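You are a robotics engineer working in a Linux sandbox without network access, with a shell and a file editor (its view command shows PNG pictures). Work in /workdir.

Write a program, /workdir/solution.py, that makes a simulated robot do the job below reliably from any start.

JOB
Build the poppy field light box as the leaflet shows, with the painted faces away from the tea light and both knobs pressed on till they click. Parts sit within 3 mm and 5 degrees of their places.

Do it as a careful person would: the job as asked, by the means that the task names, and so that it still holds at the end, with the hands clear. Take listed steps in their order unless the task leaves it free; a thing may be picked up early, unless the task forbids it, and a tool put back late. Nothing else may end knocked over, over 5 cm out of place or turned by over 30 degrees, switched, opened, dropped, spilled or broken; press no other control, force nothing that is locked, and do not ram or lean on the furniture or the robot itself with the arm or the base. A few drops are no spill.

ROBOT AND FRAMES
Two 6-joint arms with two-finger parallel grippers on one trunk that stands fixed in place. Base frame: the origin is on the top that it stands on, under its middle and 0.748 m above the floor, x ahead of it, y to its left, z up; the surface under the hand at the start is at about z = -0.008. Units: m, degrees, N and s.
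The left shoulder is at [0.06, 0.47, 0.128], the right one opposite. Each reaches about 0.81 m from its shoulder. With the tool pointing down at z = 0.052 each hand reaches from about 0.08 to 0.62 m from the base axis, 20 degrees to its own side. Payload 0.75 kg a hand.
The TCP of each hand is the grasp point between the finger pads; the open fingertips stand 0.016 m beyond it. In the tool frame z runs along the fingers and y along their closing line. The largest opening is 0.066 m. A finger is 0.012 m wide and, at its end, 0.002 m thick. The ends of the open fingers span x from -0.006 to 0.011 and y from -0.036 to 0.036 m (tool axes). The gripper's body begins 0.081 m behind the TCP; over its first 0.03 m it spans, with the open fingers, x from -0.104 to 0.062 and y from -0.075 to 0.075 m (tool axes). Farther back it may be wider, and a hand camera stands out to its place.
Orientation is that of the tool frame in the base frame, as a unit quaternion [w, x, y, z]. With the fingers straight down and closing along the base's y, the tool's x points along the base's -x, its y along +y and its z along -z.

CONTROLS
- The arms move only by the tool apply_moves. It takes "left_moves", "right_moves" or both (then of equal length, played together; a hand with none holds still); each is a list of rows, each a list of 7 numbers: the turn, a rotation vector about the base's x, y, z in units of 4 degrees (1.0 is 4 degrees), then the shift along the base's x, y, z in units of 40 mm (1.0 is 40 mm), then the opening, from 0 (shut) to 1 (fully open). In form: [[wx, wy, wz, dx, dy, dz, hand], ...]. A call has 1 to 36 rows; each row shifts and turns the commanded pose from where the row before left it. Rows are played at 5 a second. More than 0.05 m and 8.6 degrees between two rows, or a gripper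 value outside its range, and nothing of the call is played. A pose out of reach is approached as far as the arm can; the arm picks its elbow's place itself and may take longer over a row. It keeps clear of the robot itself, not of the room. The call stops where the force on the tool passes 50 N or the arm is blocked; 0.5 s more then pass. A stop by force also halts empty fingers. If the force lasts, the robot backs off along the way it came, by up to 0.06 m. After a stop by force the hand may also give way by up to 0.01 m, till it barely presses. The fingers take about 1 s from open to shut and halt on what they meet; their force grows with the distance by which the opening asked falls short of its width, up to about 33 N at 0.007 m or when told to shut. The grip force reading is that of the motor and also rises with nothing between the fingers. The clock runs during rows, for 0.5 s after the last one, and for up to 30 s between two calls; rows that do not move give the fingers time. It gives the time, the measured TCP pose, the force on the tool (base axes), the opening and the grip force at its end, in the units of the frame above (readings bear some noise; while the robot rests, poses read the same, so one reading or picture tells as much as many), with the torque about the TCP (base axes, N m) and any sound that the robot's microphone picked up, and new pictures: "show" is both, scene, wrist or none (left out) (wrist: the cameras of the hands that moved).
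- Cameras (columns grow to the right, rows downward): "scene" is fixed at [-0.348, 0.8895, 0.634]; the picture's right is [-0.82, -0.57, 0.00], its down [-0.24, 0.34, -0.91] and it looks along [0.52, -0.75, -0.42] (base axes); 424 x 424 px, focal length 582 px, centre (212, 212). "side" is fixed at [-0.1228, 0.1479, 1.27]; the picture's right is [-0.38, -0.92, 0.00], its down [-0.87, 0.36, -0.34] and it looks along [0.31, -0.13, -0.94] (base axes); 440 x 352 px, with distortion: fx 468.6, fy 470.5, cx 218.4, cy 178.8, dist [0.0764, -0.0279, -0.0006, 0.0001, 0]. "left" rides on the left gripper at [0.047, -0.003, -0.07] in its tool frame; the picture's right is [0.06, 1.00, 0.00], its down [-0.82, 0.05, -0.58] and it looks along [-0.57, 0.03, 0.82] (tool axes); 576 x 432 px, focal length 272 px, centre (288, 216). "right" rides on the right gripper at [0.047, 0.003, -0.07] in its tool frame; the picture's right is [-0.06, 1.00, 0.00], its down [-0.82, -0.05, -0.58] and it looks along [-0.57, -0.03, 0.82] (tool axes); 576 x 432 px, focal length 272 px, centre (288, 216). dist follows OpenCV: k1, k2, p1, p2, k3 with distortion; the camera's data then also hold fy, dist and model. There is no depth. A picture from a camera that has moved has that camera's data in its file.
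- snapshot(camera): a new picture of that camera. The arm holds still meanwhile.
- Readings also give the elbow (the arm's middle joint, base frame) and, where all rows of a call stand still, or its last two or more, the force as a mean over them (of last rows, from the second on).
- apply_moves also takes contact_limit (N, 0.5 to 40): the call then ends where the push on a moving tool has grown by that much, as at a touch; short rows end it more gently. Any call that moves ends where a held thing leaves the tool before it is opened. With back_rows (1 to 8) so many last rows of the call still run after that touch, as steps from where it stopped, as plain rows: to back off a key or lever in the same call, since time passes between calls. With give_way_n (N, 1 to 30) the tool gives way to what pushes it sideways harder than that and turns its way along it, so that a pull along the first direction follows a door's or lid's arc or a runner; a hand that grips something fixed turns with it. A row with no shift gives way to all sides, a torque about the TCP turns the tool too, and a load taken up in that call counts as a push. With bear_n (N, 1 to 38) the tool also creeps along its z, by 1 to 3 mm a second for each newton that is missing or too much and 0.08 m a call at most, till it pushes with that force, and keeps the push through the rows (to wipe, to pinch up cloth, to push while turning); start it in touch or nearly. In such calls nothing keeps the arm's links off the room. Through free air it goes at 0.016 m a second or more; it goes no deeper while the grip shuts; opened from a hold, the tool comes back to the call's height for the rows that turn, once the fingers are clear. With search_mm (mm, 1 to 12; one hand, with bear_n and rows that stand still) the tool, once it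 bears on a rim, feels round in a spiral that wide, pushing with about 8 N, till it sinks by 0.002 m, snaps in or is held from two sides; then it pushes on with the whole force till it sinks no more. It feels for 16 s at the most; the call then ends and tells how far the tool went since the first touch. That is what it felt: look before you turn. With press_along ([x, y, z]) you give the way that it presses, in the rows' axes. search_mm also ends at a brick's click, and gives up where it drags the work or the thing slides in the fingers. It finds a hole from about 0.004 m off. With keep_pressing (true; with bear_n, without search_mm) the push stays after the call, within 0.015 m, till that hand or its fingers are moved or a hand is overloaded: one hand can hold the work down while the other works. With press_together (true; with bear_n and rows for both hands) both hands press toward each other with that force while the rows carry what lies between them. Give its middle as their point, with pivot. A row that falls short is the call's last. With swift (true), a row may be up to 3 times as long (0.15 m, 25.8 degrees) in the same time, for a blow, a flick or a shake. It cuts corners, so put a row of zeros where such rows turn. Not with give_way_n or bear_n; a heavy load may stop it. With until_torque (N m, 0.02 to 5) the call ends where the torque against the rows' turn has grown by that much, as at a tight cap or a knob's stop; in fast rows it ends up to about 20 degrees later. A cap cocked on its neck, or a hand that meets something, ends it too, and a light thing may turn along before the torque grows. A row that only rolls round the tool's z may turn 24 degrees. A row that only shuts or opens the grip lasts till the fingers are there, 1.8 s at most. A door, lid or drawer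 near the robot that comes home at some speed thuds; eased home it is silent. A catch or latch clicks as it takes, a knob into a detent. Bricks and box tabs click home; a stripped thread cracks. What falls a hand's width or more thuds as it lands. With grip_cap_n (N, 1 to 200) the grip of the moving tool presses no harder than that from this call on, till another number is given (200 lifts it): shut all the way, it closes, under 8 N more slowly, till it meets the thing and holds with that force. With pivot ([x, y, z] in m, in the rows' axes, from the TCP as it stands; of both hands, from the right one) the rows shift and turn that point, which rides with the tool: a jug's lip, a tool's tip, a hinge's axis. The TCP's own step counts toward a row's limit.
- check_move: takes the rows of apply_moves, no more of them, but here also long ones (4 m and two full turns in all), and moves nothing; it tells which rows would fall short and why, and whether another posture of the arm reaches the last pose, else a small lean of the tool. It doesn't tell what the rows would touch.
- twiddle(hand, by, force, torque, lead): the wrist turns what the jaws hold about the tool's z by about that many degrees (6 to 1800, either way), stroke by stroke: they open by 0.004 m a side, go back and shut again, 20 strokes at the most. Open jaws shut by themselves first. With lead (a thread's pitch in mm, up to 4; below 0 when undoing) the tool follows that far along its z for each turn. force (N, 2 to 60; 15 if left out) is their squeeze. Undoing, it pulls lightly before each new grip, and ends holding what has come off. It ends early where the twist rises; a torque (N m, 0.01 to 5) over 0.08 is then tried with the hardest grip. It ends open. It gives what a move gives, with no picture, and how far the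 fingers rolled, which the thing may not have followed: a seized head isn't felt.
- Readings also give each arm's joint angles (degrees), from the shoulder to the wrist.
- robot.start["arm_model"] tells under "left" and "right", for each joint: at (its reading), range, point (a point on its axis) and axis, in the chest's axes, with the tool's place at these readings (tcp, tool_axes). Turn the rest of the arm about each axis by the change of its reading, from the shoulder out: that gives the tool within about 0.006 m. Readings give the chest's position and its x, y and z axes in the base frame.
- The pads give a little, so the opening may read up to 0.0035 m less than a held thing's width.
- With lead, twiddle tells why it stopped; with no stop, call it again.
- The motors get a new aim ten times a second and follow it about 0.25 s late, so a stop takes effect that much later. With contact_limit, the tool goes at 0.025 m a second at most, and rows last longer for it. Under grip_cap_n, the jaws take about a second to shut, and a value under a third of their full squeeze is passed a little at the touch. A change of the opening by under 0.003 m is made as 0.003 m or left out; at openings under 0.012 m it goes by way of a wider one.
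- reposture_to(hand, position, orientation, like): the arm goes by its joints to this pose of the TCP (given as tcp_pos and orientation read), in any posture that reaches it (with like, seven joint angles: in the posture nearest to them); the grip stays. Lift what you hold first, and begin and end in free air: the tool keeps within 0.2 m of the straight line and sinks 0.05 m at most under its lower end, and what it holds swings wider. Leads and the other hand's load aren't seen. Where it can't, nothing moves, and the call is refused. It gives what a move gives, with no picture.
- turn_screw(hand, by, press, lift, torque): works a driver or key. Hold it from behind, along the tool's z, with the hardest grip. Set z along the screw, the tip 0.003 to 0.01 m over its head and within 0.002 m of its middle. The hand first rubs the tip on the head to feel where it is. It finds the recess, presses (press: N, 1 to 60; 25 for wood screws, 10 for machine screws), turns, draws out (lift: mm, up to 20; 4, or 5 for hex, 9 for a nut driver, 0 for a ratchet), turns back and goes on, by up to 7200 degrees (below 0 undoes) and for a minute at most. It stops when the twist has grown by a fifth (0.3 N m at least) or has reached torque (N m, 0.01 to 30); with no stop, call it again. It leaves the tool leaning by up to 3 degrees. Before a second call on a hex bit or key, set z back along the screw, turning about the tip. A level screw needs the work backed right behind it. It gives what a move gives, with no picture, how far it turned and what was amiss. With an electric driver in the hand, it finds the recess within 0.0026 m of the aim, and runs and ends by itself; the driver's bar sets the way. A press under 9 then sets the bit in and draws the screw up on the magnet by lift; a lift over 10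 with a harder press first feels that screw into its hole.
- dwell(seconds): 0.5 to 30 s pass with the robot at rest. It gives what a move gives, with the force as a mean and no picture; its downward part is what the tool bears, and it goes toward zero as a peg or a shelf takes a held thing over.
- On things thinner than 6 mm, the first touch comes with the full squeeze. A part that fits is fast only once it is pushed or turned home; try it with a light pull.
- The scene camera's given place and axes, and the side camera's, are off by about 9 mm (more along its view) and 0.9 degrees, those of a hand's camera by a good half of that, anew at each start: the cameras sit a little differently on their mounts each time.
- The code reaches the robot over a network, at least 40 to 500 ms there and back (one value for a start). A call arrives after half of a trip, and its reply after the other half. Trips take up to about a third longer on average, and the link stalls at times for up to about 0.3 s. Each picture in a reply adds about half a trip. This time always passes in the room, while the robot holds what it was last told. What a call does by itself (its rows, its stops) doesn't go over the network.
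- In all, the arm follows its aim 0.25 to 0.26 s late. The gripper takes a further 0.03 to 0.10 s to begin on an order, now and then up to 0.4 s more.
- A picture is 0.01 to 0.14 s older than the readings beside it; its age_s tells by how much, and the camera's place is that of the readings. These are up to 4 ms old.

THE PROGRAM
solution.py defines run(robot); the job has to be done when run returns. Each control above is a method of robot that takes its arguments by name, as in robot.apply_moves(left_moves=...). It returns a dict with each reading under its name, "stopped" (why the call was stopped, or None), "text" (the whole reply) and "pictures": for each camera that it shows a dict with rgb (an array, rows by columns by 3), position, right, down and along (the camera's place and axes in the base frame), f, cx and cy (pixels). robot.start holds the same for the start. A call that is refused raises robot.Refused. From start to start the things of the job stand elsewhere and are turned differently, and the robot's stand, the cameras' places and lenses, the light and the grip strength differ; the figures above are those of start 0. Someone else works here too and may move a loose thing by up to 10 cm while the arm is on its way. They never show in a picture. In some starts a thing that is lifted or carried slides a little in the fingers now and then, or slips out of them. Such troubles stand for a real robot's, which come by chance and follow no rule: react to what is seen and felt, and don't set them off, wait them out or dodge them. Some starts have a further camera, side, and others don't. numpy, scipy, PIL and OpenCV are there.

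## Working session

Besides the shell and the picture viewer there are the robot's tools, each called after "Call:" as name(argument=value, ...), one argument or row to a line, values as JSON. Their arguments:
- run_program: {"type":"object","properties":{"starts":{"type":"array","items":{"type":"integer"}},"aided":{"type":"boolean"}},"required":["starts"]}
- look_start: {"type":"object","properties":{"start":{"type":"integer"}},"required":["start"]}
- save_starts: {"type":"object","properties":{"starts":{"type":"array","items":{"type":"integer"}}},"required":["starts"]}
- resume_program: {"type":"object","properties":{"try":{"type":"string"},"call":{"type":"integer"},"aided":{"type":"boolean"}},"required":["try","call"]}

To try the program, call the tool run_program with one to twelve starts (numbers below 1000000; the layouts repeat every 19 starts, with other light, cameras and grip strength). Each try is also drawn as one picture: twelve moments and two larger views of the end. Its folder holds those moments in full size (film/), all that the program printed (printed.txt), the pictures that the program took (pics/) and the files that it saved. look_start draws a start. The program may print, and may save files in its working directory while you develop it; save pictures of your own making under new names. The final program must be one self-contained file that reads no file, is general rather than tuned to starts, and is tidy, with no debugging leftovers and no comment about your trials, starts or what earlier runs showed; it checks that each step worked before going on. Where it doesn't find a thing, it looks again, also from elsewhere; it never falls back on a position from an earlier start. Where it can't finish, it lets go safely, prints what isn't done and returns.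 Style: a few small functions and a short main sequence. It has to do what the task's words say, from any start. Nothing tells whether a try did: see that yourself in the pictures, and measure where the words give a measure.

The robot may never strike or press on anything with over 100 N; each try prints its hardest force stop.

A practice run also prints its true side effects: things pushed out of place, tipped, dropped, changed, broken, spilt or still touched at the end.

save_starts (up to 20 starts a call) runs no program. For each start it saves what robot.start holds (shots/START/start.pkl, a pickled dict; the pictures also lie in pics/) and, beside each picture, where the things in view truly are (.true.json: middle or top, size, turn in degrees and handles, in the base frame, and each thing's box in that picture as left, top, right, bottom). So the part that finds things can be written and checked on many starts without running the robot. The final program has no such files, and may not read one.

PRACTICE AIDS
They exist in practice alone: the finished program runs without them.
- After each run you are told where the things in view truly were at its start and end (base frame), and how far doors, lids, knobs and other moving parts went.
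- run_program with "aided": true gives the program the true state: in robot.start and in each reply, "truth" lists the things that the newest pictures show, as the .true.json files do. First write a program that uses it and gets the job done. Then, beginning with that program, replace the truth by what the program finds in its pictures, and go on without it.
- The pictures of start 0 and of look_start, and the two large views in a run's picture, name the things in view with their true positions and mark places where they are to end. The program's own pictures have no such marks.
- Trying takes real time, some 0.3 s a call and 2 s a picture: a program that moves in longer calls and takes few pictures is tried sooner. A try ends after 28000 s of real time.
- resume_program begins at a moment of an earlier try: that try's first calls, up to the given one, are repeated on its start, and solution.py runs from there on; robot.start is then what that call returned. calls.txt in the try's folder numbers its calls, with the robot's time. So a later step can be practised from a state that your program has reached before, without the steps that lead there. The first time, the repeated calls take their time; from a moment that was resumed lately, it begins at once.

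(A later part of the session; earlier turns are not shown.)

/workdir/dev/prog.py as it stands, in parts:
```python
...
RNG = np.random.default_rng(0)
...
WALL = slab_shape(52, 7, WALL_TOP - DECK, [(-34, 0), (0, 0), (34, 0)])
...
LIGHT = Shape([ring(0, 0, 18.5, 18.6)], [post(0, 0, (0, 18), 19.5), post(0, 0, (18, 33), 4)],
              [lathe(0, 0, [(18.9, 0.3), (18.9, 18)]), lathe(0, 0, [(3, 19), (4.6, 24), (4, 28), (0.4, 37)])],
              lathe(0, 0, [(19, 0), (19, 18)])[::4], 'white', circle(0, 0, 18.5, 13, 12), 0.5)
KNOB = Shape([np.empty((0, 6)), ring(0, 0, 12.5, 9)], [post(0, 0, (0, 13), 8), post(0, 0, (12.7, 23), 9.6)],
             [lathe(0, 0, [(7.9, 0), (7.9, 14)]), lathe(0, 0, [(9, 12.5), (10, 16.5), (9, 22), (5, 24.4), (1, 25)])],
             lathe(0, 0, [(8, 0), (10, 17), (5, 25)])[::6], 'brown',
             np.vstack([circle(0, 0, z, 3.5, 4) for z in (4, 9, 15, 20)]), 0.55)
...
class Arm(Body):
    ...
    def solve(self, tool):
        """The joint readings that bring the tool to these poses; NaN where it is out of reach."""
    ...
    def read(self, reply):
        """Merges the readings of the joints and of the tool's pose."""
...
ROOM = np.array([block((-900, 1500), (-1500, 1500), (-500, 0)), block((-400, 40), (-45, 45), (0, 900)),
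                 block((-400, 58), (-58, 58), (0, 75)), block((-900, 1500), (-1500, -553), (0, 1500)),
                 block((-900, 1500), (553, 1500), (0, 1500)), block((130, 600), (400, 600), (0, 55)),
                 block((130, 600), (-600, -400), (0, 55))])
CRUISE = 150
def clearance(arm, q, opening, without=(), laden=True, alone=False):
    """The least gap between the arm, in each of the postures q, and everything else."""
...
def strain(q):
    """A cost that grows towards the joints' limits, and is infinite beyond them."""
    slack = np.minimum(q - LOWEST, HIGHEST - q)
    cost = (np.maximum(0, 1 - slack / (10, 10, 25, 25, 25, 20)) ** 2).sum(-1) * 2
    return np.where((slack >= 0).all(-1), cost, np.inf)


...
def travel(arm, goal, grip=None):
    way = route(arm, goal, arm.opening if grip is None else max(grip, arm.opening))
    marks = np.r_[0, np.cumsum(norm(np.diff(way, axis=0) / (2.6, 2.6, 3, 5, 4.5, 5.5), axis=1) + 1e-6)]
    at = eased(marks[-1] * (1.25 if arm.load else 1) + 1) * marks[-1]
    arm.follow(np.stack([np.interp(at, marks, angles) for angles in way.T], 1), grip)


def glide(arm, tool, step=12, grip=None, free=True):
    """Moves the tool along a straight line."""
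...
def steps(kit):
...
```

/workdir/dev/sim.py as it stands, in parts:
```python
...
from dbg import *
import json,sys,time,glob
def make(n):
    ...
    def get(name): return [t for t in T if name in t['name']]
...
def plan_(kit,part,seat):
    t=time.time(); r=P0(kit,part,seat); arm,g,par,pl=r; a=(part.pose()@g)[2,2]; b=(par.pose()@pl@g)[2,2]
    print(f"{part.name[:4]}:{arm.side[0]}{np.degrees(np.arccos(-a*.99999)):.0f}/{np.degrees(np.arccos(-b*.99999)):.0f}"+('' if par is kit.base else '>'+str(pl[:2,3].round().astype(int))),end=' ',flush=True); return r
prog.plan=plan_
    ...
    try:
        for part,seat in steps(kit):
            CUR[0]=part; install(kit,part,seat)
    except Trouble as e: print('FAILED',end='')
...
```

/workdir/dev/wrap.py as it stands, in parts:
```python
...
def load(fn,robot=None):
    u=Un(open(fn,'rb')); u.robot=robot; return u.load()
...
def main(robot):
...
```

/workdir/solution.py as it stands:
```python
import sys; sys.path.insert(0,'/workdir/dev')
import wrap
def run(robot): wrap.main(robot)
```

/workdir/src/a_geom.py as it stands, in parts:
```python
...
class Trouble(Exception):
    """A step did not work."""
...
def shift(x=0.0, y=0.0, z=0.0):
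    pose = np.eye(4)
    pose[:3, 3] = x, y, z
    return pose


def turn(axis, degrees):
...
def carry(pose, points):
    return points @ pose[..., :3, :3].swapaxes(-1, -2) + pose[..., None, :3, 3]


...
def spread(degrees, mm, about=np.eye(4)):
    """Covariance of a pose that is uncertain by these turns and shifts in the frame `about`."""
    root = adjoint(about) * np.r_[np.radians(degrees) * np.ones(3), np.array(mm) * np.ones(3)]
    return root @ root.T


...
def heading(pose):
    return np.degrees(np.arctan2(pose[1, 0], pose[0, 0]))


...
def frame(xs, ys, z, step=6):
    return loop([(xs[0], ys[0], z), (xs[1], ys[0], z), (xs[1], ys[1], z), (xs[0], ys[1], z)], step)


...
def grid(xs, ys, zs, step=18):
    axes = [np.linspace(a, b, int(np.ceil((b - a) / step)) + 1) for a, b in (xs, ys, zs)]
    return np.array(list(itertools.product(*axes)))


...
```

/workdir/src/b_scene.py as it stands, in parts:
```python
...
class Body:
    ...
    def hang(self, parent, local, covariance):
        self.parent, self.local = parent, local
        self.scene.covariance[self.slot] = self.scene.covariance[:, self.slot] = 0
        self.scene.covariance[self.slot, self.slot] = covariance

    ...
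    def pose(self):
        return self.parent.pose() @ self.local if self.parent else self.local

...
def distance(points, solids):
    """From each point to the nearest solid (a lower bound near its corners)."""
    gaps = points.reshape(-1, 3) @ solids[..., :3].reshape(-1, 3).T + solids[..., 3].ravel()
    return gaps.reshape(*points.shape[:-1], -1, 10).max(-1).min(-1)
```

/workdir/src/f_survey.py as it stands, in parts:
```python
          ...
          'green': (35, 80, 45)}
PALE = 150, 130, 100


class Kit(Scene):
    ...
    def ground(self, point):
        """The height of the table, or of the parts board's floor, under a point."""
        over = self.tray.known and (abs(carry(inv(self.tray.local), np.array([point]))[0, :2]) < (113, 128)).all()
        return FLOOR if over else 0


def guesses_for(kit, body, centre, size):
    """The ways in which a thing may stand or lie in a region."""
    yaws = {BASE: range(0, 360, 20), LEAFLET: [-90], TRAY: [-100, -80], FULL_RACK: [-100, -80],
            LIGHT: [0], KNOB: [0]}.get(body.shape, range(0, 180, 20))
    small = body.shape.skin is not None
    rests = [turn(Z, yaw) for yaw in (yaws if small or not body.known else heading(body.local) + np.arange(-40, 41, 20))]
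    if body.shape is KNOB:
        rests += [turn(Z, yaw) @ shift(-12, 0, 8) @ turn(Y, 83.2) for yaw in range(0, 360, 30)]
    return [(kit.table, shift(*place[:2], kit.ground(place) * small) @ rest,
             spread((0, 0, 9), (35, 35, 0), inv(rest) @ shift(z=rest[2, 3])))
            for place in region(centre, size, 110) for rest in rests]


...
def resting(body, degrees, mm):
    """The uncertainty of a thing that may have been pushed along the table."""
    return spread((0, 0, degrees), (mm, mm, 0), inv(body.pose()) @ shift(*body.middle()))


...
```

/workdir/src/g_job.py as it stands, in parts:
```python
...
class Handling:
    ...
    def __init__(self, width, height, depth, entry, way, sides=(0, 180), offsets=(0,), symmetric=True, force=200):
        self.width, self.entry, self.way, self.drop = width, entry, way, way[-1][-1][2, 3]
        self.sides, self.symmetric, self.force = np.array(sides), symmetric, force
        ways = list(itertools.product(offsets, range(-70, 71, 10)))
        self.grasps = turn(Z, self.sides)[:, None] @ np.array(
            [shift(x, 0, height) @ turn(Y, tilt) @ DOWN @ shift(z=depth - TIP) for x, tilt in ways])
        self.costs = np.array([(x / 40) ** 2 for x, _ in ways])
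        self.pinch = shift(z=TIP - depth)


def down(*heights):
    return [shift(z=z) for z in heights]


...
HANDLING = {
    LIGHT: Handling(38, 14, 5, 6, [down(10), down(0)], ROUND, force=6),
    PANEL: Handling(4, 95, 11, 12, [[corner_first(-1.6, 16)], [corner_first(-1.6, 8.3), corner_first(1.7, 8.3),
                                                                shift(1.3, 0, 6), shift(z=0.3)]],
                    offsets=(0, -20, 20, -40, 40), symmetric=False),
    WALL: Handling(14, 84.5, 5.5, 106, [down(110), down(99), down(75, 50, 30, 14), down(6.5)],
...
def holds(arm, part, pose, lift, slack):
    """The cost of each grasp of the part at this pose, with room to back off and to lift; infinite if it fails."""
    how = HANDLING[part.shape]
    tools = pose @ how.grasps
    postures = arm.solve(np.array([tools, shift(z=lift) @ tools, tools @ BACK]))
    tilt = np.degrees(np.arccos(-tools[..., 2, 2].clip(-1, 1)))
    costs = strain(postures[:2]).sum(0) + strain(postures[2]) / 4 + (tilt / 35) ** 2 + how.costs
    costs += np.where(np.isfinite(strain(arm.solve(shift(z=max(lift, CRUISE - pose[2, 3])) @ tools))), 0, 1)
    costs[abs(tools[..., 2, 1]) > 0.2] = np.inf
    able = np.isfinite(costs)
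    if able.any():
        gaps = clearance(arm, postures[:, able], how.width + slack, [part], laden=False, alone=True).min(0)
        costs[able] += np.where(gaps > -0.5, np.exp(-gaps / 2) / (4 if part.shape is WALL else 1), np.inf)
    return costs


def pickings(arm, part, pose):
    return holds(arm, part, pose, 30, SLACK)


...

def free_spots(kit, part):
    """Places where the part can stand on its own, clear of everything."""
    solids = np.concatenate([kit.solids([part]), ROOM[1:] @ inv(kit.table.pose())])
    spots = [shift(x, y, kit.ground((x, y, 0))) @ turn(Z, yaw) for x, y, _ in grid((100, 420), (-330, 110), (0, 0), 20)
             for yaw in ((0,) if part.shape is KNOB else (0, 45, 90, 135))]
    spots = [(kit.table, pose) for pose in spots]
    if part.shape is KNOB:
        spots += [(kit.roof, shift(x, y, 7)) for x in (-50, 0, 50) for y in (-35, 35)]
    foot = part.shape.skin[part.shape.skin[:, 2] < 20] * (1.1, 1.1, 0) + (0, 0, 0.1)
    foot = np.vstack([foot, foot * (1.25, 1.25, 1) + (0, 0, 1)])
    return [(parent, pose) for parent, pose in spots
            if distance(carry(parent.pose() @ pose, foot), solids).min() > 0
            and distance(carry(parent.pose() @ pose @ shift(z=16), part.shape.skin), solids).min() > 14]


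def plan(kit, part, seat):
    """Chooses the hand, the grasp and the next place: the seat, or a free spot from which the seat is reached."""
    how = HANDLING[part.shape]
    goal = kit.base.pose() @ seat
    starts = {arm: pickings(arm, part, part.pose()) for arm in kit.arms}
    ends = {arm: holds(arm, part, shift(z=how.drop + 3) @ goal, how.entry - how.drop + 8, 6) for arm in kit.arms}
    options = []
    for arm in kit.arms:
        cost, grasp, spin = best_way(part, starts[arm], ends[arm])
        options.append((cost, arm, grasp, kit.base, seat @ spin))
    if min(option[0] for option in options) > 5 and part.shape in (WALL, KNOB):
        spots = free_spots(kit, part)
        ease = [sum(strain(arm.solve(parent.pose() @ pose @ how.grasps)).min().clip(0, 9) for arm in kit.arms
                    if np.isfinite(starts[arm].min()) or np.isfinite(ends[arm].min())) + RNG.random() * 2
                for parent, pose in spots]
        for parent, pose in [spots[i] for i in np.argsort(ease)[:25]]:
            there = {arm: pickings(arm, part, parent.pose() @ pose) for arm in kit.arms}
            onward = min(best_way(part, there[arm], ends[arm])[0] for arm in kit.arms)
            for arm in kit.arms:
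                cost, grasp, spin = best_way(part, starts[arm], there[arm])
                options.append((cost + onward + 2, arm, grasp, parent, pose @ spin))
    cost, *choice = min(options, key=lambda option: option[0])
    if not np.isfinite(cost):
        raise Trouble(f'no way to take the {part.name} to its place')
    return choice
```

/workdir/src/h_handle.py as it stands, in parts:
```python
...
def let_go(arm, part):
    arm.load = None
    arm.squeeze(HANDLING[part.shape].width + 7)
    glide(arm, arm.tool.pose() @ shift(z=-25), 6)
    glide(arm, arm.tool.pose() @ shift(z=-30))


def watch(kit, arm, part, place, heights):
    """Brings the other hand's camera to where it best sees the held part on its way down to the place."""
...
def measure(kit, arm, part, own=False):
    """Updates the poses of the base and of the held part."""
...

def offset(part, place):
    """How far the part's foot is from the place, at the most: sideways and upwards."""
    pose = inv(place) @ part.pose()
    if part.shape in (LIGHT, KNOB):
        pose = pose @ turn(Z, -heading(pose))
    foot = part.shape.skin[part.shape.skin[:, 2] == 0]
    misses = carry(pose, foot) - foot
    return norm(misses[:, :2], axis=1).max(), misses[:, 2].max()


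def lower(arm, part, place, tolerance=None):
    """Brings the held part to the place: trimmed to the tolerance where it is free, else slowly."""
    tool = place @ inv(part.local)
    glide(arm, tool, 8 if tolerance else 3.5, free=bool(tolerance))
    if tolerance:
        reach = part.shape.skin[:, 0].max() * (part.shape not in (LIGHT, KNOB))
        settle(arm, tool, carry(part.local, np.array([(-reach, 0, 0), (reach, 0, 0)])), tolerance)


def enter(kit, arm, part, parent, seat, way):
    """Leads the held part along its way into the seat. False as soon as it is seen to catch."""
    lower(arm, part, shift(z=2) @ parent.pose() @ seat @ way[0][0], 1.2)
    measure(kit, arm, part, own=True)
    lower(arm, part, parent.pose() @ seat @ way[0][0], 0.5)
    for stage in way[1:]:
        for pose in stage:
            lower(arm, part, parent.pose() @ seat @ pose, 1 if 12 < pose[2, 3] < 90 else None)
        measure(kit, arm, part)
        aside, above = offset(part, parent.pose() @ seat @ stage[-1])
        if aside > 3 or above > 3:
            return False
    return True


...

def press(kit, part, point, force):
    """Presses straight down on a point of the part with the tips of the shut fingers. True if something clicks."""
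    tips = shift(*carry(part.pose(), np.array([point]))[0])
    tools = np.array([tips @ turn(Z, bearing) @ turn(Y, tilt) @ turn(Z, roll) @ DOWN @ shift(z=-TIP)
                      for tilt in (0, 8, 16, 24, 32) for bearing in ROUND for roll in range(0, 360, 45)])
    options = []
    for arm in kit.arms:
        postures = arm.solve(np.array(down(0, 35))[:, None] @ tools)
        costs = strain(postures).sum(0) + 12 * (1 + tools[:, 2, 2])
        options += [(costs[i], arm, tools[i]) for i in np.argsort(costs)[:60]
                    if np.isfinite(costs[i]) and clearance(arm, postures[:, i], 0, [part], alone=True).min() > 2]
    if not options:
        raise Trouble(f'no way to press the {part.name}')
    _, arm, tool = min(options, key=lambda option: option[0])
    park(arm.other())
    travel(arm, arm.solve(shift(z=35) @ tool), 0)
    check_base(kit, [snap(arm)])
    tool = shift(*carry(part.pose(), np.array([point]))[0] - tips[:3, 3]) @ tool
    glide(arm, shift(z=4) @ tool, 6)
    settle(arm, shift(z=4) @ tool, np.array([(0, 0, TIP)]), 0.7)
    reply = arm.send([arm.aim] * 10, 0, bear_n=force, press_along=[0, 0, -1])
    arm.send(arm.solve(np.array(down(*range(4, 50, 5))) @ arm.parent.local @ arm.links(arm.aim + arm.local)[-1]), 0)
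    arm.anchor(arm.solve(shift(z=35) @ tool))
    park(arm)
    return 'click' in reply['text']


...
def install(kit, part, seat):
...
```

```bash
cd /workdir/dev; cat > t1.py <<'EOF'
from sim import *
def finish_box(kit,upto=9):
    for part,seat in list(steps(kit))[:upto]: part.hang(kit.base,seat,spread(.1,.1))
for n,k in ((2,0),(13,1)):
    kit=make(n); finish_box(kit)
    part=kit.knobs[k]; how=HANDLING[KNOB]; arm=kit.right
    for s in (0,9):
      for w in (0,1,2,12,13,14):
        tool=part.pose()@how.grasps[s,w]
        P=arm.solve(np.array([tool,shift(z=30)@tool,tool@BACK]))
        print(n,s,w,tool[:3,2].round(2),P[0].round(),strain(P).round(1), clearance(arm,P,36,[part],False,True).round(1) if np.isfinite(P).all() else '')
EOF
python t1.py; python - <<'EOF'
import pickle
s=pickle.load(open('/workdir/shots/0/start.pkl','rb'))
for j in s['arm_model']['right']['joints'] if isinstance(s['arm_model']['right'],dict) and 'joints' in s['arm_model']['right'] else [s['arm_model']['right']]: print(j)
EOF
```

```text
2 0 0 [ 0.23  0.03 -0.97] [  38.   -5.  140.  -12.   34. -139.] [0.8 0.5 0.9] [ 3.2 11.4 -1.5]
2 0 1 [ 0.39  0.05 -0.92] [  43.   -8.  146.  -33.   26. -116.] [2.1 1.5 3.2] [  2.6   0.6 -27.1]
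2 0 2 [ 0.54  0.07 -0.84] [ 49.  -8. 152. -67.  23. -78.] [inf inf inf] [  2.2 -10.8 -47.9]
2 0 12 [0.72 0.09 0.68] [ 58.  77. 131. -99. 145.  39.] [inf inf inf] [-172.6 -142.6 -210.2]
2 0 13 [0.59 0.07 0.8 ] [ 51.  80. 124. -99. 155.  42.] [inf inf inf] [-197.6 -167.6 -241.6]
2 0 14 [0.45 0.05 0.89] [ 45.  82. 117. -99. 164.  46.] [inf inf inf] [-217.4 -187.4 -266.5]
2 9 0 [0.45 0.05 0.89] [  45.   82.  117.  -99.  164. -134.] [inf inf inf] [-217.4 -187.4 -266.5]
2 9 1 [0.59 0.07 0.8 ] [  51.   80.  124.  -99.  155. -138.] [inf inf inf] [-197.6 -167.6 -241.6]
2 9 2 [0.72 0.09 0.68] [  58.   77.  131.  -99.  145. -141.] [inf inf inf] [-172.6 -142.6 -210.2]
2 9 12 [ 0.54  0.07 -0.84] [ 49.  -8. 152. -67.  23. 102.] [inf inf inf] [  2.2 -10.8 -47.9]
2 9 13 [ 0.39  0.05 -0.92] [ 43.  -8. 146. -33.  26.  64.] [2.1 1.5 3.2] [  2.6   0.6 -27.1]
2 9 14 [ 0.23  0.03 -0.97] [ 38.  -5. 140. -12.  34.  41.] [0.8 0.5 0.9] [ 3.2 11.4 -1.5]
13 0 0 [ 0.2   0.12 -0.97] [  38.  -12.  148.   -3.   30. -170.] [inf inf inf] [  0.5  -7.7 -27.2]
13 0 1 [ 0.34  0.2  -0.92] [  40.  -16.  156.  -11.   18. -161.] [inf inf inf] [ -5.7 -26.5 -55.8]
13 0 2 [ 0.47  0.28 -0.84] [  42.  -18.  163.  -67.    6. -104.] [inf inf inf] [-14.7 -42.2 -85.5]
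13 0 12 [0.62 0.38 0.68] [  46.   86.  136. -107.  169.   63.] [inf inf inf] [-172.6 -142.6 -210.2]
13 0 13 [0.51 0.31 0.8 ] [ 43.  87. 129. -92. 173.  78.] [inf inf inf] [-197.6 -167.6 -241.6]
13 0 14 [0.39 0.23 0.89] [ 40.  87. 122. -59. 175. 113.] [inf inf inf] [-217.4 -187.4 -266.5]
13 9 0 [0.39 0.23 0.89] [ 40.  87. 122. -59. 175. -67.] [inf inf inf] [-217.4 -187.4 -266.5]
13 9 1 [0.51 0.31 0.8 ] [  43.   87.  129.  -92.  173. -102.] [inf inf inf] [-197.6 -167.6 -241.6]
13 9 2 [0.62 0.38 0.68] [  46.   86.  136. -107.  169. -117.] [inf inf inf] [-172.6 -142.6 -210.2]
13 9 12 [ 0.47  0.28 -0.84] [ 42. -18. 163. -67.   6.  76.] [inf inf inf] [-14.7 -42.2 -85.5]
13 9 13 [ 0.34  0.2  -0.92] [ 40. -16. 156. -11.  18.  19.] [inf inf inf] [ -5.7 -26.5 -55.8]
13 9 14 [ 0.2   0.12 -0.97] [ 38. -12. 148.  -3.  30.  10.] [2.1 2.4 inf] [  0.5  -7.7 -27.2]
{'at': [51.27, 13.46, 0.0, 67.49, 0.05, 99.95, 50.99], 'range': [[-175.0, 175.0], [-104.0, 70.0], [0.0, 0.0], [2.0, 178.0], [-175.0, 175.0], [-105.0, 126.0], [-175.0, 175.0]], 'point': [[0.06, -0.47, -0.048], [0.06, -0.47, 0.0], [0.06, -0.47, 0.0], [0.1399, -0.3703, 0.2779], [0.2635, -0.2163, 0.3094], [0.3253, -0.1392, 0.3251], [0.3242, -0.1405, 0.2204]], 'axis': [[0.0, 0.0, 1.0], [-0.7801, 0.6257, 0.0], [0.0, 0.0, 0.0], [-0.7801, 0.6257, 0.0], [0.6179, 0.7704, 0.1572], [-0.7802, 0.6256, 0.0008], [-0.0105, -0.0119, -0.9999]], 'slides': [False, False, False, False, False, False, False], 'tcp': [0.3233, -0.1416, 0.1254], 'tool_axes': [[-0.9999, -0.0042, 0.0098], [-0.0043, 0.9999, -0.0118], [-0.0097, -0.0119, -0.9999]]}
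```

```bash
cd /workdir && cat > dev/sub.py <<'EOF'
def sub(fn, a, b, n=1):
    fn='/workdir/'+fn; s=open(fn).read(); assert s.count(a)>=1, (fn,a); open(fn,'w').write(s.replace(a,b) if n==0 else s.replace(a,b,n))
def swap(fn, start, end, new):
    fn='/workdir/'+fn; s=open(fn).read(); a=s.index(start); b=s.index(end,a+1) if end else len(s); open(fn,'w').write(s[:a]+new+s[b:])
EOF
cd dev && python - <<'EOF'
from sub import *
f='src/g_job.py'
sub(f,"range(-70, 71, 10)","range(-90, 91, 10)")
swap(f,'def free_spots','def plan','''def free_spots(kit, part):
    """Places where the part can rest on its own, clear of everything."""
    solids = np.concatenate([kit.solids([part]), ROOM[1:] @ inv(kit.table.pose())])
    rests = [turn(Z, yaw) for yaw in ((0,) if part.shape is KNOB else (0, 45, 90, 135))]
    if part.shape is KNOB and part.local[2, 2] < 0.5:
        rests += [turn(Z, yaw) @ LYING for yaw in (0, 45, 90)]
    spots = [shift(x, y, kit.ground((x, y, 0))) @ rest for x, y, _ in grid((100, 420), (-330, 110), (0, 0), 20)
             for rest in rests]
    skins = carry(np.array(spots), part.shape.skin)
    feet = skins.mean(1, keepdims=True) + (skins - skins.mean(1, keepdims=True))[:, skins[0, :, 2] < 26] * (1.3, 1.3, 1)
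    feet[..., 2] = skins[..., 2].min(1, keepdims=True) + 1.5
    level = np.ptp([[kit.ground(point) for point in foot] for foot in feet], axis=1) == 0
    return [pose for pose, skin, foot in itertools.compress(zip(spots, skins, feet), level)
            if distance(carry(kit.table.pose(), foot), solids).min() > 0
            and distance(carry(kit.table.pose() @ shift(z=18), skin), solids).min() > 14]


''')
sub(f,'''        spots = free_spots(kit, part)
        ease = [sum(strain(arm.solve(parent.pose() @ pose @ how.grasps)).min().clip(0, 9) for arm in kit.arms
                    if np.isfinite(starts[arm].min()) or np.isfinite(ends[arm].min())) + RNG.random() * 2
                for parent, pose in spots]
        for parent, pose in [spots[i] for i in np.argsort(ease)[:25]]:
            there = {arm: pickings(arm, part, parent.pose() @ pose) for arm in kit.arms}
''','''        spots = free_spots(kit, part)
        ease = [sum(strain(arm.solve(kit.table.pose() @ pose @ how.grasps)).min().clip(0, 9) for arm in kit.arms
                    if np.isfinite(starts[arm].min()) or np.isfinite(ends[arm].min())) + RNG.random() * 2
                for pose in spots]
        for pose in [spots[i] for i in np.argsort(ease)[:30]]:
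            there = {arm: pickings(arm, part, kit.table.pose() @ pose) for arm in kit.arms}
''')
sub(f,"options.append((cost + onward + 2, arm, grasp, parent, pose @ spin))","options.append((cost + onward + 2, arm, grasp, kit.table, pose @ spin))")
sub('src/f_survey.py',"turn(Z, yaw) @ shift(-12, 0, 8) @ turn(Y, 83.2)","turn(Z, yaw) @ LYING")
sub('src/f_survey.py',"PALE = 150, 130, 100\n","PALE = 150, 130, 100\nLYING = shift(-12, 0, 8) @ turn(Y, 83.2)\n")
f='src/h_handle.py'
swap(f,'def offset','def lower','''def offset(part, place):
    """How far the part's foot is from the place, at the most: sideways and upwards."""
    pose = part.pose()
    if part.shape in (LIGHT, KNOB):
        pose = pose @ turn(Z, -heading(inv(place) @ pose))
    foot = part.shape.skin[part.shape.skin[:, 2] == 0]
    misses = carry(pose, foot) - carry(place, foot)
    return norm(misses[:, :2], axis=1).max(), misses[:, 2].max()


''')
swap(f,'def enter','def press','''def enter(kit, arm, part, parent, way):
    """Leads the held part along its way, given in the parent's frame. False as soon as it is seen to catch."""
    lower(arm, part, shift(z=2) @ parent.pose() @ way[0][0], 1.2)
    measure(kit, arm, part, own=True)
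    lower(arm, part, parent.pose() @ way[0][0], 0.5)
    for stage in way[1:]:
        for pose in stage:
            lower(arm, part, parent.pose() @ pose, 1 if len(stage) > 3 and part.shape is WALL else None)
        measure(kit, arm, part)
        if max(offset(part, parent.pose() @ stage[-1])) > 3:
            return False
    return True


def fit(kit, arm, part, parent, seat):
    """Lowers the held part into its seat, or onto a free spot, and lets go."""
    if parent is kit.table:
        way = [[shift(z=7) @ seat], [shift(z=0.3) @ seat]]
    else:
        way = [[seat @ pose for pose in stage] for stage in HANDLING[part.shape].way]
    place, hover, drop = parent.pose() @ seat, way[0][0][2, 3] - seat[2, 3], way[-1][-1][2, 3] - seat[2, 3]
    heights = np.linspace(hover + 4, max(hover + 16, CRUISE - place[2, 3]), 12)
    postures = arm.solve(np.array(down(*heights)) @ place @ inv(part.local))
    top = np.isfinite(strain(postures)).cumsum().argmax()
    travel(arm, postures[top])
    watch(kit, arm, part, place, np.linspace(drop, heights[top], 6))
    measure(kit, arm, part)
    for _ in range(5):
        if enter(kit, arm, part, parent, way):
            part.hang(parent, seat, spread(1, (0.7, 0.7, 3)) if parent.shape else resting(part, 3, 2))
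            return let_go(arm, part)
        glide(arm, shift(z=hover + 3 - (part.pose()[2, 3] - place[2, 3])) @ arm.tool.pose(), 6)
    raise Trouble(f'the {part.name} does not go in')


''')
sub(f,'''        options += [(costs[i], arm, tools[i]) for i in np.argsort(costs)[:60]
                    if np.isfinite(costs[i]) and clearance(arm, postures[:, i], 0, [part], alone=True).min() > 2]
    if not options:
        raise Trouble(f'no way to press the {part.name}')
    _, arm, tool = min(options, key=lambda option: option[0])
''','''        able = np.isfinite(costs)
        if able.any():
            gaps = clearance(arm, postures[:, able], 0, [part], alone=True).min(0)
            options += zip(costs[able] + np.exp(1 - gaps / 3), itertools.repeat(arm), tools[able])
    cost, arm, tool = min(options, key=lambda option: option[0], default=(np.inf, None, None))
    if cost > 9:
        raise Trouble(f'no way to press the {part.name}')
''')
EOF
./build.sh; sed -i 's/print(f"{part.name\[:4\]}:/print(f"{part.name[:2]}:/' sim.py; cat >> sim.py <<'EOF'
EOF
python - <<'EOF'
from sub import *
sub('dev/sim.py',"        for part,seat in steps(kit):\n            CUR[0]=part; install(kit,part,seat)","        for i,(part,seat) in enumerate(list(steps(kit))):\n            CUR[0]=part\n            if i<int(os.environ.get('FROM',0)): part.hang(kit.base,seat,spread(.1,.1))\n            else: install(kit,part,seat)")
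sub('dev/sim.py',"import json,","import os,json,")
EOF
export OMP_NUM_THREADS=1 OPENBLAS_NUM_THREADS=1; (FROM=9 timeout 550 python sim.py 2 13 4 7 0 1 3 5 6 8  > o1.txt 2>&1 & FROM=9 timeout 550 python sim.py 9 10 11 12 14 15 16 17 18 > o2.txt 2>&1; wait); cat o1.txt o2.txt | cut -c1-250
```

```text
2: kn:r7/7>[ 228 -210] kn:r43/40 kn:r10/10 5s
13: kn:r33/50 kn:r7/7>[ 148 -150] kn:r43/40 5s
4: kn:r7/7>[ 208 -190] kn:r43/40 kn:r43/40 5s
7: kn:r23/60 kn:r10/10 3s
0: kn:r33/50 kn:r0/0 3s
1: kn:r33/50 kn:r10/10 3s
3: kn:r0/0 kn:r10/10 4s
5: kn:r30/30 kn:r0/0 2s
6: kn:r0/0 kn:r10/10 3s
8: kn:r10/10 kn:r0/0 2s
9: kn:r3/3>[ 188 -170] kn:r43/40 kn:r43/40 5s
10: kn:r20/20 kn:r13/70 4s
11: kn:r33/50 kn:r0/0 2s
12: kn:r20/20 kn:r3/80 4s
14: kn:r33/50 kn:r43/40 2s
15: kn:r20/20 kn:r13/70 2s
16: kn:r20/20 kn:r0/0 2s
17: kn:r10/10 kn:r3/80 5s
18: kn:r0/0 kn:r10/10 2s
```

```bash
cd /workdir && cat > dev/sol_wrap.py <<'EOF'
import os, sys
os.environ['OMP_NUM_THREADS']=os.environ['OPENBLAS_NUM_THREADS']='1'
sys.path.insert(0,'/workdir/dev')
import wrap
def run(robot): wrap.main(robot)
EOF
cp dev/sol_wrap.py solution.py; cat dev/cfg.json
```

```text
{}
```

Call:
run_program(
  starts=[7,0,4,5],
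)

```text
start 7: the program ran to its end; ended at 1214 s after 567 calls; force stops 0; side effects: none; picture: runs/012_start7/film.png
truly, at the start (base frame, m): grooved base middle [0.224, 0.042, 0.053], turned -13.0 degrees; green grass panel middle [0.251, 0.258, 0.046], turned -89.0 degrees; red poppy panel middle [0.143, 0.255, 0.046], turned -89.0 degrees; yellow wheat panel middle [0.287, 0.259, 0.046], turned -89.0 degrees; purple hill panel middle [0.215, 0.257, 0.046], turned -89.0 degrees; blue sky panel middle [0.179, 0.256, 0.046], turned -89.0 degrees; side wall middle [0.321, -0.132, 0.04], turned -88.0 degrees; side wall middle [0.323, -0.184, 0.04], turned -88.0 degrees; case roof middle [0.188, -0.219, 0.009], turned -88.0 degrees; electric tea light middle [0.343, -0.285, 0.015], turned -173.0 degrees; dark wooden knob middle [0.273, -0.229, 0.006], turned -176.0 degrees; dark wooden knob middle [0.294, -0.297, 0.009], turned -88.0 degrees; light box leaflet middle [0.49, 0.031, 0.123], turned -88.0 degrees; case parts board middle [0.256, -0.217, -0.002], turned -88.0 degrees; cut-out board middle [0.215, 0.257, -0.001], turned -89.0 degrees; napkin middle [0.361, -0.424, 0.018], its own corners [[0.374, -0.344, -0.008], [0.462, -0.469, -0.003], [0.331, -0.527, -0.01], [0.229, -0.384, -0.009]], 31% lying open
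truly, at the end (base frame, m): grooved base middle [0.217, 0.053, 0.053], turned -17.0 degrees; green grass panel middle [0.199, -0.01, 0.048], turned -17.0 degrees; red poppy panel middle [0.205, 0.013, 0.048], turned -17.0 degrees; yellow wheat panel middle [0.21, 0.029, 0.048], turned -17.0 degrees; purple hill panel middle [0.216, 0.048, 0.048], turned -17.0 degrees; blue sky panel middle [0.221, 0.067, 0.048], turned -17.0 degrees; side wall middle [0.133, 0.052, 0.054], turned -17.0 degrees; side wall middle [0.286, 0.005, 0.054], turned 164.0 degrees; case roof middle [0.21, 0.028, 0.111], turned -17.0 degrees; electric tea light middle [0.233, 0.104, 0.017], turned 110.0 degrees; dark wooden knob middle [0.287, 0.006, 0.119], turned -40.0 degrees; dark wooden knob middle [0.133, 0.052, 0.119], turned 96.0 degrees; light box leaflet middle [0.495, 0.031, 0.123], turned -88.0 degrees; cut-out board middle [0.215, 0.257, -0.001], turned -89.0 degrees; case parts board middle [0.256, -0.217, -0.002], turned -88.0 degrees; napkin middle [0.361, -0.424, 0.018], its own corners [[0.374, -0.344, -0.008], [0.462, -0.469, -0.003], [0.331, -0.527, -0.01], [0.229, -0.384, -0.009]], 31% lying open
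calls 567 pics 115 sim 1214 real 1265 cpu 59

start 0: the program ran to its end; ended at 614 s after 265 calls; force stops 0; side effects: none; picture: runs/012_start0/film.png
truly, at the start (base frame, m): grooved base middle [0.262, 0.016, 0.055], turned -85.0 degrees; green grass panel middle [0.294, 0.231, 0.048], turned -85.0 degrees; red poppy panel middle [0.186, 0.221, 0.048], turned -85.0 degrees; yellow wheat panel middle [0.33, 0.234, 0.048], turned -85.0 degrees; purple hill panel middle [0.258, 0.227, 0.048], turned -85.0 degrees; blue sky panel middle [0.222, 0.224, 0.048], turned -85.0 degrees; side wall middle [0.358, -0.13, 0.042], turned -88.0 degrees; side wall middle [0.36, -0.182, 0.042], turned -88.0 degrees; case roof middle [0.225, -0.217, 0.01], turned -88.0 degrees; electric tea light middle [0.389, -0.266, 0.016], turned -88.0 degrees; dark wooden knob middle [0.353, -0.217, 0.007], turned 97.0 degrees; dark wooden knob middle [0.33, -0.295, 0.01], turned -88.0 degrees; light box leaflet middle [0.532, 0.031, 0.124], turned -89.0 degrees; cut-out board middle [0.258, 0.227, 0.001], turned -85.0 degrees; case parts board middle [0.293, -0.215, 0.0], turned -88.0 degrees; yellow t-shirt middle [0.343, 0.463, 0.014], its own corners (two of the hem, then the upper outer ends) [[0.317, 0.414, -0.007], [0.285, 0.474, -0.007], [0.312, 0.51, -0.007], [0.414, 0.387, -0.007]], the middle of its top edge [0.334, 0.491, 0.022], 29% lying open
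truly, at the end (base frame, m): grooved base middle [0.263, 0.016, 0.055], turned -86.0 degrees; green grass panel middle [0.199, 0.011, 0.05], turned -86.0 degrees; red poppy panel middle [0.218, 0.013, 0.05], turned -86.0 degrees; yellow wheat panel middle [0.238, 0.014, 0.05], turned -86.0 degrees; purple hill panel middle [0.259, 0.015, 0.05], turned -86.0 degrees; blue sky panel middle [0.278, 0.017, 0.05], turned -86.0 degrees; side wall middle [0.354, -0.113, 0.042], turned -89.0 degrees; side wall middle [0.355, -0.165, 0.042], turned -89.0 degrees; case roof middle [0.215, -0.186, 0.01], turned -90.0 degrees; electric tea light middle [0.316, 0.02, 0.018], turned 126.0 degrees; dark wooden knob middle [0.343, -0.2, 0.007], turned 162.0 degrees; dark wooden knob middle [0.322, -0.278, 0.01], turned -89.0 degrees; cut-out board middle [0.257, 0.229, 0.001], turned -84.0 degrees; case parts board middle [0.287, -0.196, 0.0], turned -90.0 degrees; yellow t-shirt middle [0.343, 0.463, 0.014], its own corners (two of the hem, then the upper outer ends) [[0.317, 0.414, -0.007], [0.285, 0.474, -0.007], [0.312, 0.51, -0.007], [0.414, 0.387, -0.007]], the middle of its top edge [0.334, 0.491, 0.022], 29% lying open; light box leaflet middle [0.532, 0.031, 0.124], turned -89.0 degrees
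eback (most recent call last):
  File "/workdir/dev/wrap.py", line 96, in main
    prog.install(kit,*todo[i])
    ~~~~~~~~~~~~^^^^^^^^^^^^^^
  File "/workdir/dev/prog.py", line 1333, in install
    raise Trouble(f'the {part.name} is not in its place')
prog.Trouble: the side wall is not in its place

calls 265 pics 54 sim 614 real 636 cpu 55

start 4: the program ran to its end; ended at 947 s after 468 calls; force stops 0; side effects: none; picture: runs/012_start4/film.png
truly, at the start (base frame, m): grooved base middle [0.184, 0.004, 0.055], turned -167.0 degrees; green grass panel middle [0.294, 0.211, 0.048], turned -95.0 degrees; red poppy panel middle [0.186, 0.22, 0.048], turned -95.0 degrees; yellow wheat panel middle [0.33, 0.208, 0.048], turned -95.0 degrees; purple hill panel middle [0.258, 0.214, 0.048], turned -95.0 degrees; blue sky panel middle [0.222, 0.217, 0.048], turned -95.0 degrees; side wall middle [0.31, -0.164, 0.042], turned -95.0 degrees; side wall middle [0.306, -0.216, 0.042], turned -95.0 degrees; case roof middle [0.168, -0.235, 0.01], turned -95.0 degrees; electric tea light middle [0.338, -0.289, 0.016], turned 30.0 degrees; dark wooden knob middle [0.266, -0.289, 0.007], turned 160.0 degrees; dark wooden knob middle [0.26, -0.25, 0.007], turned 112.0 degrees; light box leaflet middle [0.499, -0.025, 0.124], turned -95.0 degrees; cut-out board middle [0.258, 0.214, 0.001], turned -95.0 degrees; case parts board middle [0.236, -0.24, 0.0], turned -95.0 degrees; yellow t-shirt middle [0.366, 0.426, 0.014], its own corners (two of the hem, then the upper outer ends) [[0.335, 0.381, -0.007], [0.31, 0.444, -0.007], [0.341, 0.476, -0.007], [0.427, 0.342, -0.007]], the middle of its top edge [0.361, 0.456, 0.022], 29% lying open
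truly, at the end (base frame, m): grooved base middle [0.264, -0.003, 0.055], turned -169.0 degrees; green grass panel middle [0.252, 0.061, 0.05], turned -169.0 degrees; red poppy panel middle [0.256, 0.042, 0.05], turned -169.0 degrees; yellow wheat panel middle [0.259, 0.022, 0.05], turned -169.0 degrees; purple hill panel middle [0.264, 0.002, 0.05], turned -169.0 degrees; blue sky panel middle [0.267, -0.017, 0.05], turned -169.0 degrees; side wall middle [0.338, 0.036, 0.056], turned 11.0 degrees; side wall middle [0.181, 0.006, 0.056], turned -170.0 degrees; case roof middle [0.259, 0.022, 0.113], turned 11.0 degrees; electric tea light middle [0.274, -0.055, 0.018], turned 139.0 degrees; dark wooden knob middle [0.262, -0.294, 0.007], turned -134.0 degrees; dark wooden knob middle [0.261, -0.251, 0.007], turned 46.0 degrees; case parts board middle [0.234, -0.242, 0.0], turned -95.0 degrees; cut-out board middle [0.258, 0.214, 0.001], turned -95.0 degrees; yellow t-shirt middle [0.366, 0.426, 0.014], its own corners (two of the hem, then the upper outer ends) [[0.335, 0.381, -0.007], [0.31, 0.444, -0.007], [0.341, 0.476, -0.007], [0.427, 0.342, -0.007]], the middle of its top edge [0.361, 0.456, 0.022], 29% lying open; light box leaflet middle [0.499, -0.025, 0.124], turned -95.0 degrees
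Traceback (most recent call last):
  File "/workdir/dev/wrap.py", line 96, in main
    prog.install(kit,*todo[i])
    ~~~~~~~~~~~~^^^^^^^^^^^^^^
  File "/workdir/dev/prog.py", line 1333, in install
    raise Trouble(f'the {part.name} is not in its place')
prog.Trouble: the knob is not in its place

calls 468 pics 99 sim 946 real 1036 cpu 93

start 5: the program ran to its end; ended at 411 s after 143 calls; force stops 0; side effects: scene light is still touched; picture: runs/012_start5/film.png
truly, at the start (base frame, m): grooved base middle [0.315, 0.007, 0.057], turned 88.0 degrees; green grass panel middle [0.317, 0.227, 0.05], turned -90.0 degrees; red poppy panel middle [0.209, 0.228, 0.05], turned -90.0 degrees; yellow wheat panel middle [0.353, 0.227, 0.05], turned -90.0 degrees; purple hill panel middle [0.281, 0.227, 0.05], turned -90.0 degrees; blue sky panel middle [0.245, 0.228, 0.05], turned -90.0 degrees; side wall middle [0.367, -0.143, 0.045], turned -90.0 degrees; side wall middle [0.367, -0.195, 0.045], turned -90.0 degrees; case roof middle [0.231, -0.224, 0.013], turned -90.0 degrees; electric tea light middle [0.393, -0.28, 0.019], turned -90.0 degrees; dark wooden knob middle [0.333, -0.253, 0.013], turned -90.0 degrees; dark wooden knob middle [0.333, -0.307, 0.013], turned -90.0 degrees; case parts board middle [0.299, -0.225, 0.002], turned -90.0 degrees; cut-out board middle [0.281, 0.227, 0.003], turned -90.0 degrees; light box leaflet middle [0.547, -0.005, 0.127], turned -90.0 degrees; napkin middle [0.395, -0.436, 0.022], its own corners [[0.411, -0.357, -0.003], [0.492, -0.486, 0.002], [0.359, -0.538, -0.005], [0.264, -0.39, -0.005]], 31% lying open
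truly, at the end (base frame, m): grooved base middle [0.289, 0.022, 0.057], turned 88.0 degrees; green grass panel middle [0.317, 0.227, 0.05], turned -90.0 degrees; red poppy panel middle [0.209, 0.228, 0.05], turned -90.0 degrees; yellow wheat panel middle [0.353, 0.227, 0.05], turned -90.0 degrees; purple hill panel middle [0.281, 0.227, 0.05], turned -90.0 degrees; blue sky panel middle [0.245, 0.228, 0.05], turned -90.0 degrees; side wall middle [0.362, -0.134, 0.045], turned -90.0 degrees; side wall middle [0.362, -0.186, 0.045], turned -90.0 degrees; case roof middle [0.226, -0.217, 0.013], turned -90.0 degrees; electric tea light middle [0.237, 0.021, 0.169], turned 49.0 degrees; dark wooden knob middle [0.328, -0.244, 0.013], turned -90.0 degrees; dark wooden knob middle [0.329, -0.298, 0.013], turned -90.0 degrees; cut-out board middle [0.281, 0.227, 0.003], turned -90.0 degrees; case parts board middle [0.294, -0.217, 0.002], turned -90.0 degrees; light box leaflet middle [0.547, -0.005, 0.127], turned -90.0 degrees; yellow t-shirt middle [0.376, 0.45, 0.017], its own corners (two of the hem, then the upper outer ends) [[0.348, 0.403, -0.004], [0.318, 0.463, -0.004], [0.347, 0.498, -0.005], [0.443, 0.371, -0.005]], the middle of its top edge [0.368, 0.479, 0.024], 29% lying open
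eback (most recent call last):
  File "/workdir/dev/wrap.py", line 96, in main
    prog.install(kit,*todo[i])
    ~~~~~~~~~~~~^^^^^^^^^^^^^^
  File "/workdir/dev/prog.py", line 1333, in install
    raise Trouble(f'the {part.name} is not in its place')
prog.Trouble: the tea light is not in its place

calls 143 pics 40 sim 411 real 401 cpu 59
```

View /workdir/runs/012_start7/film.png

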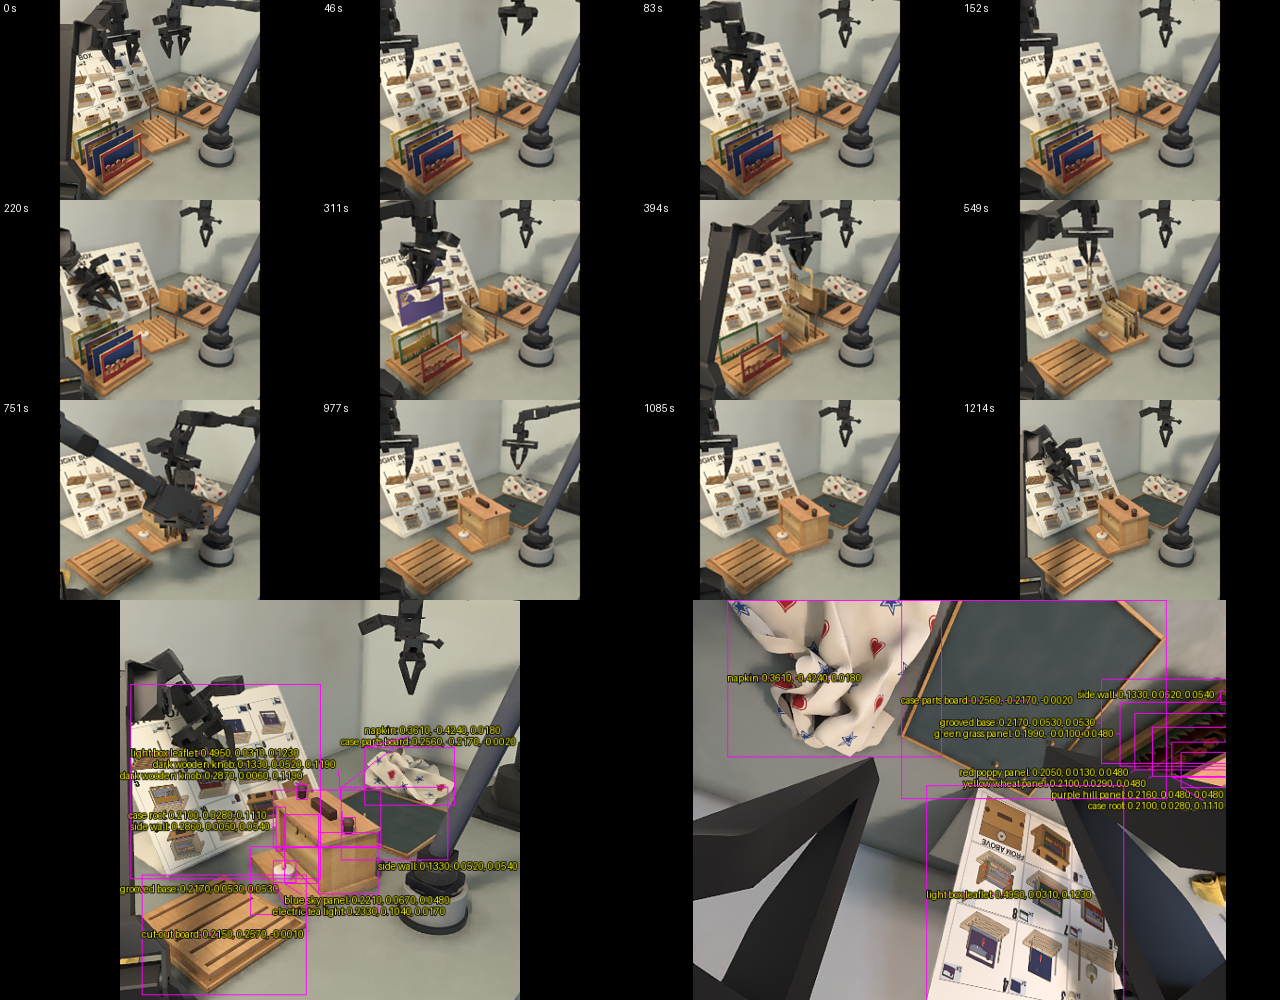

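```bash
cd /workdir; cat > dev/brief.sh <<'EOF'
#!/bin/bash
# brief.sh run : key lines of each start's log
for d in /workdir/runs/$1*; do echo "== $d"; grep -E "STEP|PLAN|TROUBLE|OFFSET|PRESS|BAD|!|END|Error" $d/dev.txt | python -c "
import sys,re
o=''
for l in sys.stdin:
    l=l.strip()
    if l.startswith('STEP'): o+='\n'+l[5:]+': '
    elif l.startswith('PLAN'): o+=re.sub(r'PLAN c\d+ .* (l|r)(?:eft|ight) tilt (\S+) (\w+).*',r'[\1 \2 \3] ',l)
    elif l.startswith('OFFSET'): o+=re.sub(r'.*aside (\S+) above (\S+)',r'\1/\2 ',l)
    elif 'BAD' in l: o+=re.sub(r'(ev\d+) .*BAD (\w+).*match (\S+) .*n \[(.*)\].*',r'<\1 \2 \3 n\4> ',l)
    else: o+='{'+l[:150]+'} '
print(o[:${2:-3000}])"; done
EOF
chmod +x dev/brief.sh; dev/brief.sh 012 2600
```

```text
== /workdir/runs/012_start0

0 c40 tea light: [r 10/10 base] 1.0/0.5 0.3/-1.8 
1 c69 blue panel: [l 0/0 base] 1.0/0.2 0.7/0.1 
2 c104 purple panel: [l 0/0 base] 3.0/11.5 0.5/0.1 0.5/-0.0 
3 c156 yellow panel: [l 0/0 base] 0.9/0.8 0.6/0.6 
4 c191 red panel: [l 0/0 base] 0.3/-0.4 0.1/-0.2 
5 c228 green panel: [l 0/0 base] 0.7/0.9 0.2/0.2 
6 c261 side wall: [r 0/0 table] <ev092 side 0.04 n68> {TROUBLE 263 the side wall has moved} <ev094 parts 0.46 n200> {TROUBLE 265 no way to take the side wall to its place} {TROUBLE 265 no way to take the side wall to its place} {TROUBLE 265 no way to take the side wall to its place} {TROUBLE 265 no way to take the side wall to its place} {TROUBLE 265 no way to take the side wall to its place} {TROUBLE 265 no way to take the side wall to its place} {TROUBLE 265 no way to take the side wall to its place} {TROUBLE 265 the side wall is not in its place} 
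== /workdir/runs/012_start4
<ev002 base 0.38 n431> <ev010 base 0.42 n81> 
0 c37 tea light: [r 0/0 base] 1.3/1.2 0.3/-1.6 
1 c65 blue panel: [l 10/10 base] 0.3/-0.0 0.2/0.1 
2 c101 purple panel: [l 10/10 base] 1.7/4.8 4.9/-2.9 5.3/-2.7 3.2/11.3 5.0/-2.6 {TROUBLE 192 the purple panel does not go in} 0.7/2.4 0.7/-0.9 
3 c218 yellow panel: [l 0/0 base] 0.6/0.2 0.5/0.5 
4 c249 red panel: [l 10/10 base] 0.5/-0.1 0.4/0.3 
5 c282 green panel: [l 0/0 base] 0.6/0.6 0.5/-0.4 
6 c315 side wall: [r 30/30 base] 1.6/3.2 3.7/8.2 0.7/1.9 0.8/0.4 0.6/0.7 0.4/0.7 
7 c378 side wall: [r 0/0 base] 0.9/2.2 0.6/0.0 0.7/-0.8 0.8/0.3 
8 c420 roof: [r 10/10 base] 0.6/4.0 0.7/3.0 1.1/-0.0 1.0/1.4 
9 c463 knob: [r 20/20 base] <ev160 knob 0.37 n11> {TROUBLE 466 the knob has moved} {TROUBLE 468 no way to take the knob to its place} {TROUBLE 468 no way to take the knob to its place} {TROUBLE 468 no way to take the knob to its place} {TROUBLE 468 no way to take the knob to its place} {TROUBLE 468 no way to take the knob to its place} {TROUBLE 468 no way to take the knob to its place} {TROUBLE 468 no way to take the knob to its place} {TROUBLE 468 the knob is not in its place} 
== /workdir/runs/012_start5
<ev003 base 0.42 n457> <ev007 parts 0.62 n90> <ev009 parts 0.60 n96> <ev011 parts 0.64 n102> <ev014 parts 0.33 n214> <ev016 base 0.56 n219> <ev018 parts 0.61 n183> <ev020 base 0.30 n379> <ev021 base 0.47 n379> <ev022 base 0.52 n383> <ev024 parts 0.54 n41> <ev043 side 0.51 n108> <ev046 knob 0.54 n79> <ev047 parts 0.61 n159> <ev050 knob 0.09 n0> <ev051 base 0.56 n139> 
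0 c49 tea light: [r 0/0 base] <ev055 tea 0.05 n73> {TROUBLE 51 the tea light has moved} [r 0/0 base] {TROUBLE 65 the tea light was missed} [r 0/0 base] <ev062 base 0.57 n408, 101> <ev064 tea 0.46 n63, 66> <ev065 tea 0.46 n63, 66> {TROUBLE 87 the tea light is not seen in the hand} <ev069 tea 0.41 n68, 66> <ev070 tea 0.44 n68, 66> {TROUBLE 97 the tea light is not seen in the hand} <ev074 tea 0.48 n58, 66> <ev075 tea 0.49 n58, 66> {TROUBLE 110 the tea light is not seen in the hand} <ev079 tea 0.43 n53, 65> <ev080 tea 0.45 n53, 65> {TROUBLE 121 the tea light is not seen in the hand} <ev084 tea 0.35 n45, 66> <ev085 tea 0.35 n45, 66> {TROUBLE 131 the tea light is not seen in the hand} <ev089 tea 0.27 n26, 68> <ev090 tea 0.27 n26, 68> {TROUBLE 141 the tea light is not seen in the hand} {TROUBLE 143 the tea light is not in its place} 
== /workdir/runs/012_start7

0 c39 tea light: [r 20/20 base] 1.2/0.4 0.6/-1.3 
1 c69 blue panel: [l 10/10 base] 0.8/-0.0 0.4/-0.3 
2 c99 purple panel: [l 10/10 base] 1.3/2.3 0.2/0.6 
3 c136 yellow panel: [l 0/0 base] 0.6/0.5 0.4/-0.3 
4 c169 red panel: [l 20/20 base] 0.9/0.8 0.5/0.0 
5 c204 green panel: [l 0/0 base] 0.3/-0.3 0.2/-0.3 
6 c240 side wall: [r 10/10 base] 1.0/3.5 0.7/4.1 0.9/1.5 0.3/0.2 0.6/4.1 2.8/8.3 2.8/8.2 {TROUBLE 323 the side wall does not go in} 0.8/1.6 1.2/-2.5 0.5/0.4 0.7/0.2 
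7 c364 side wall: [r 10/10 base] {! 378 ['the left wrist leant on something, up to 5 N']} {! 380 ['the left wrist leant on something, up to 5 N']} {! 381 ['the left wrist leant on something, up to 4 N']} 1.1/0.3 1.1/-1.2 1.3/0.4 2.0/1.3 
8 c406 roof: [r 10/10 base] {! 407 ['the left wrist leant on something, up to 6 N']} 1.1/0.3 0.8/3.7 1.5/-1.7 1.1/0.9 0.9/1.1 
9 c454 knob: [r 0/0 base] 0.7/0.2 0.4/1.9 {PRESS c491 knob 20 click False} {! 499 ['heard: snap']} {PRESS c502 knob 36 click False} <ev169 base 0.48 n155> 0.8/-0.3 
10 c504 knob: [r 43/40 base] 2.3/5.2 0.8/-0.8 0.5/0.9 <ev185 base 0.00 n0> {! 554 ['heard: snap']} {PRESS c556 knob 20 click False} {PRESS c565 knob 36 click False} 0.6/0.8 {END} 
```

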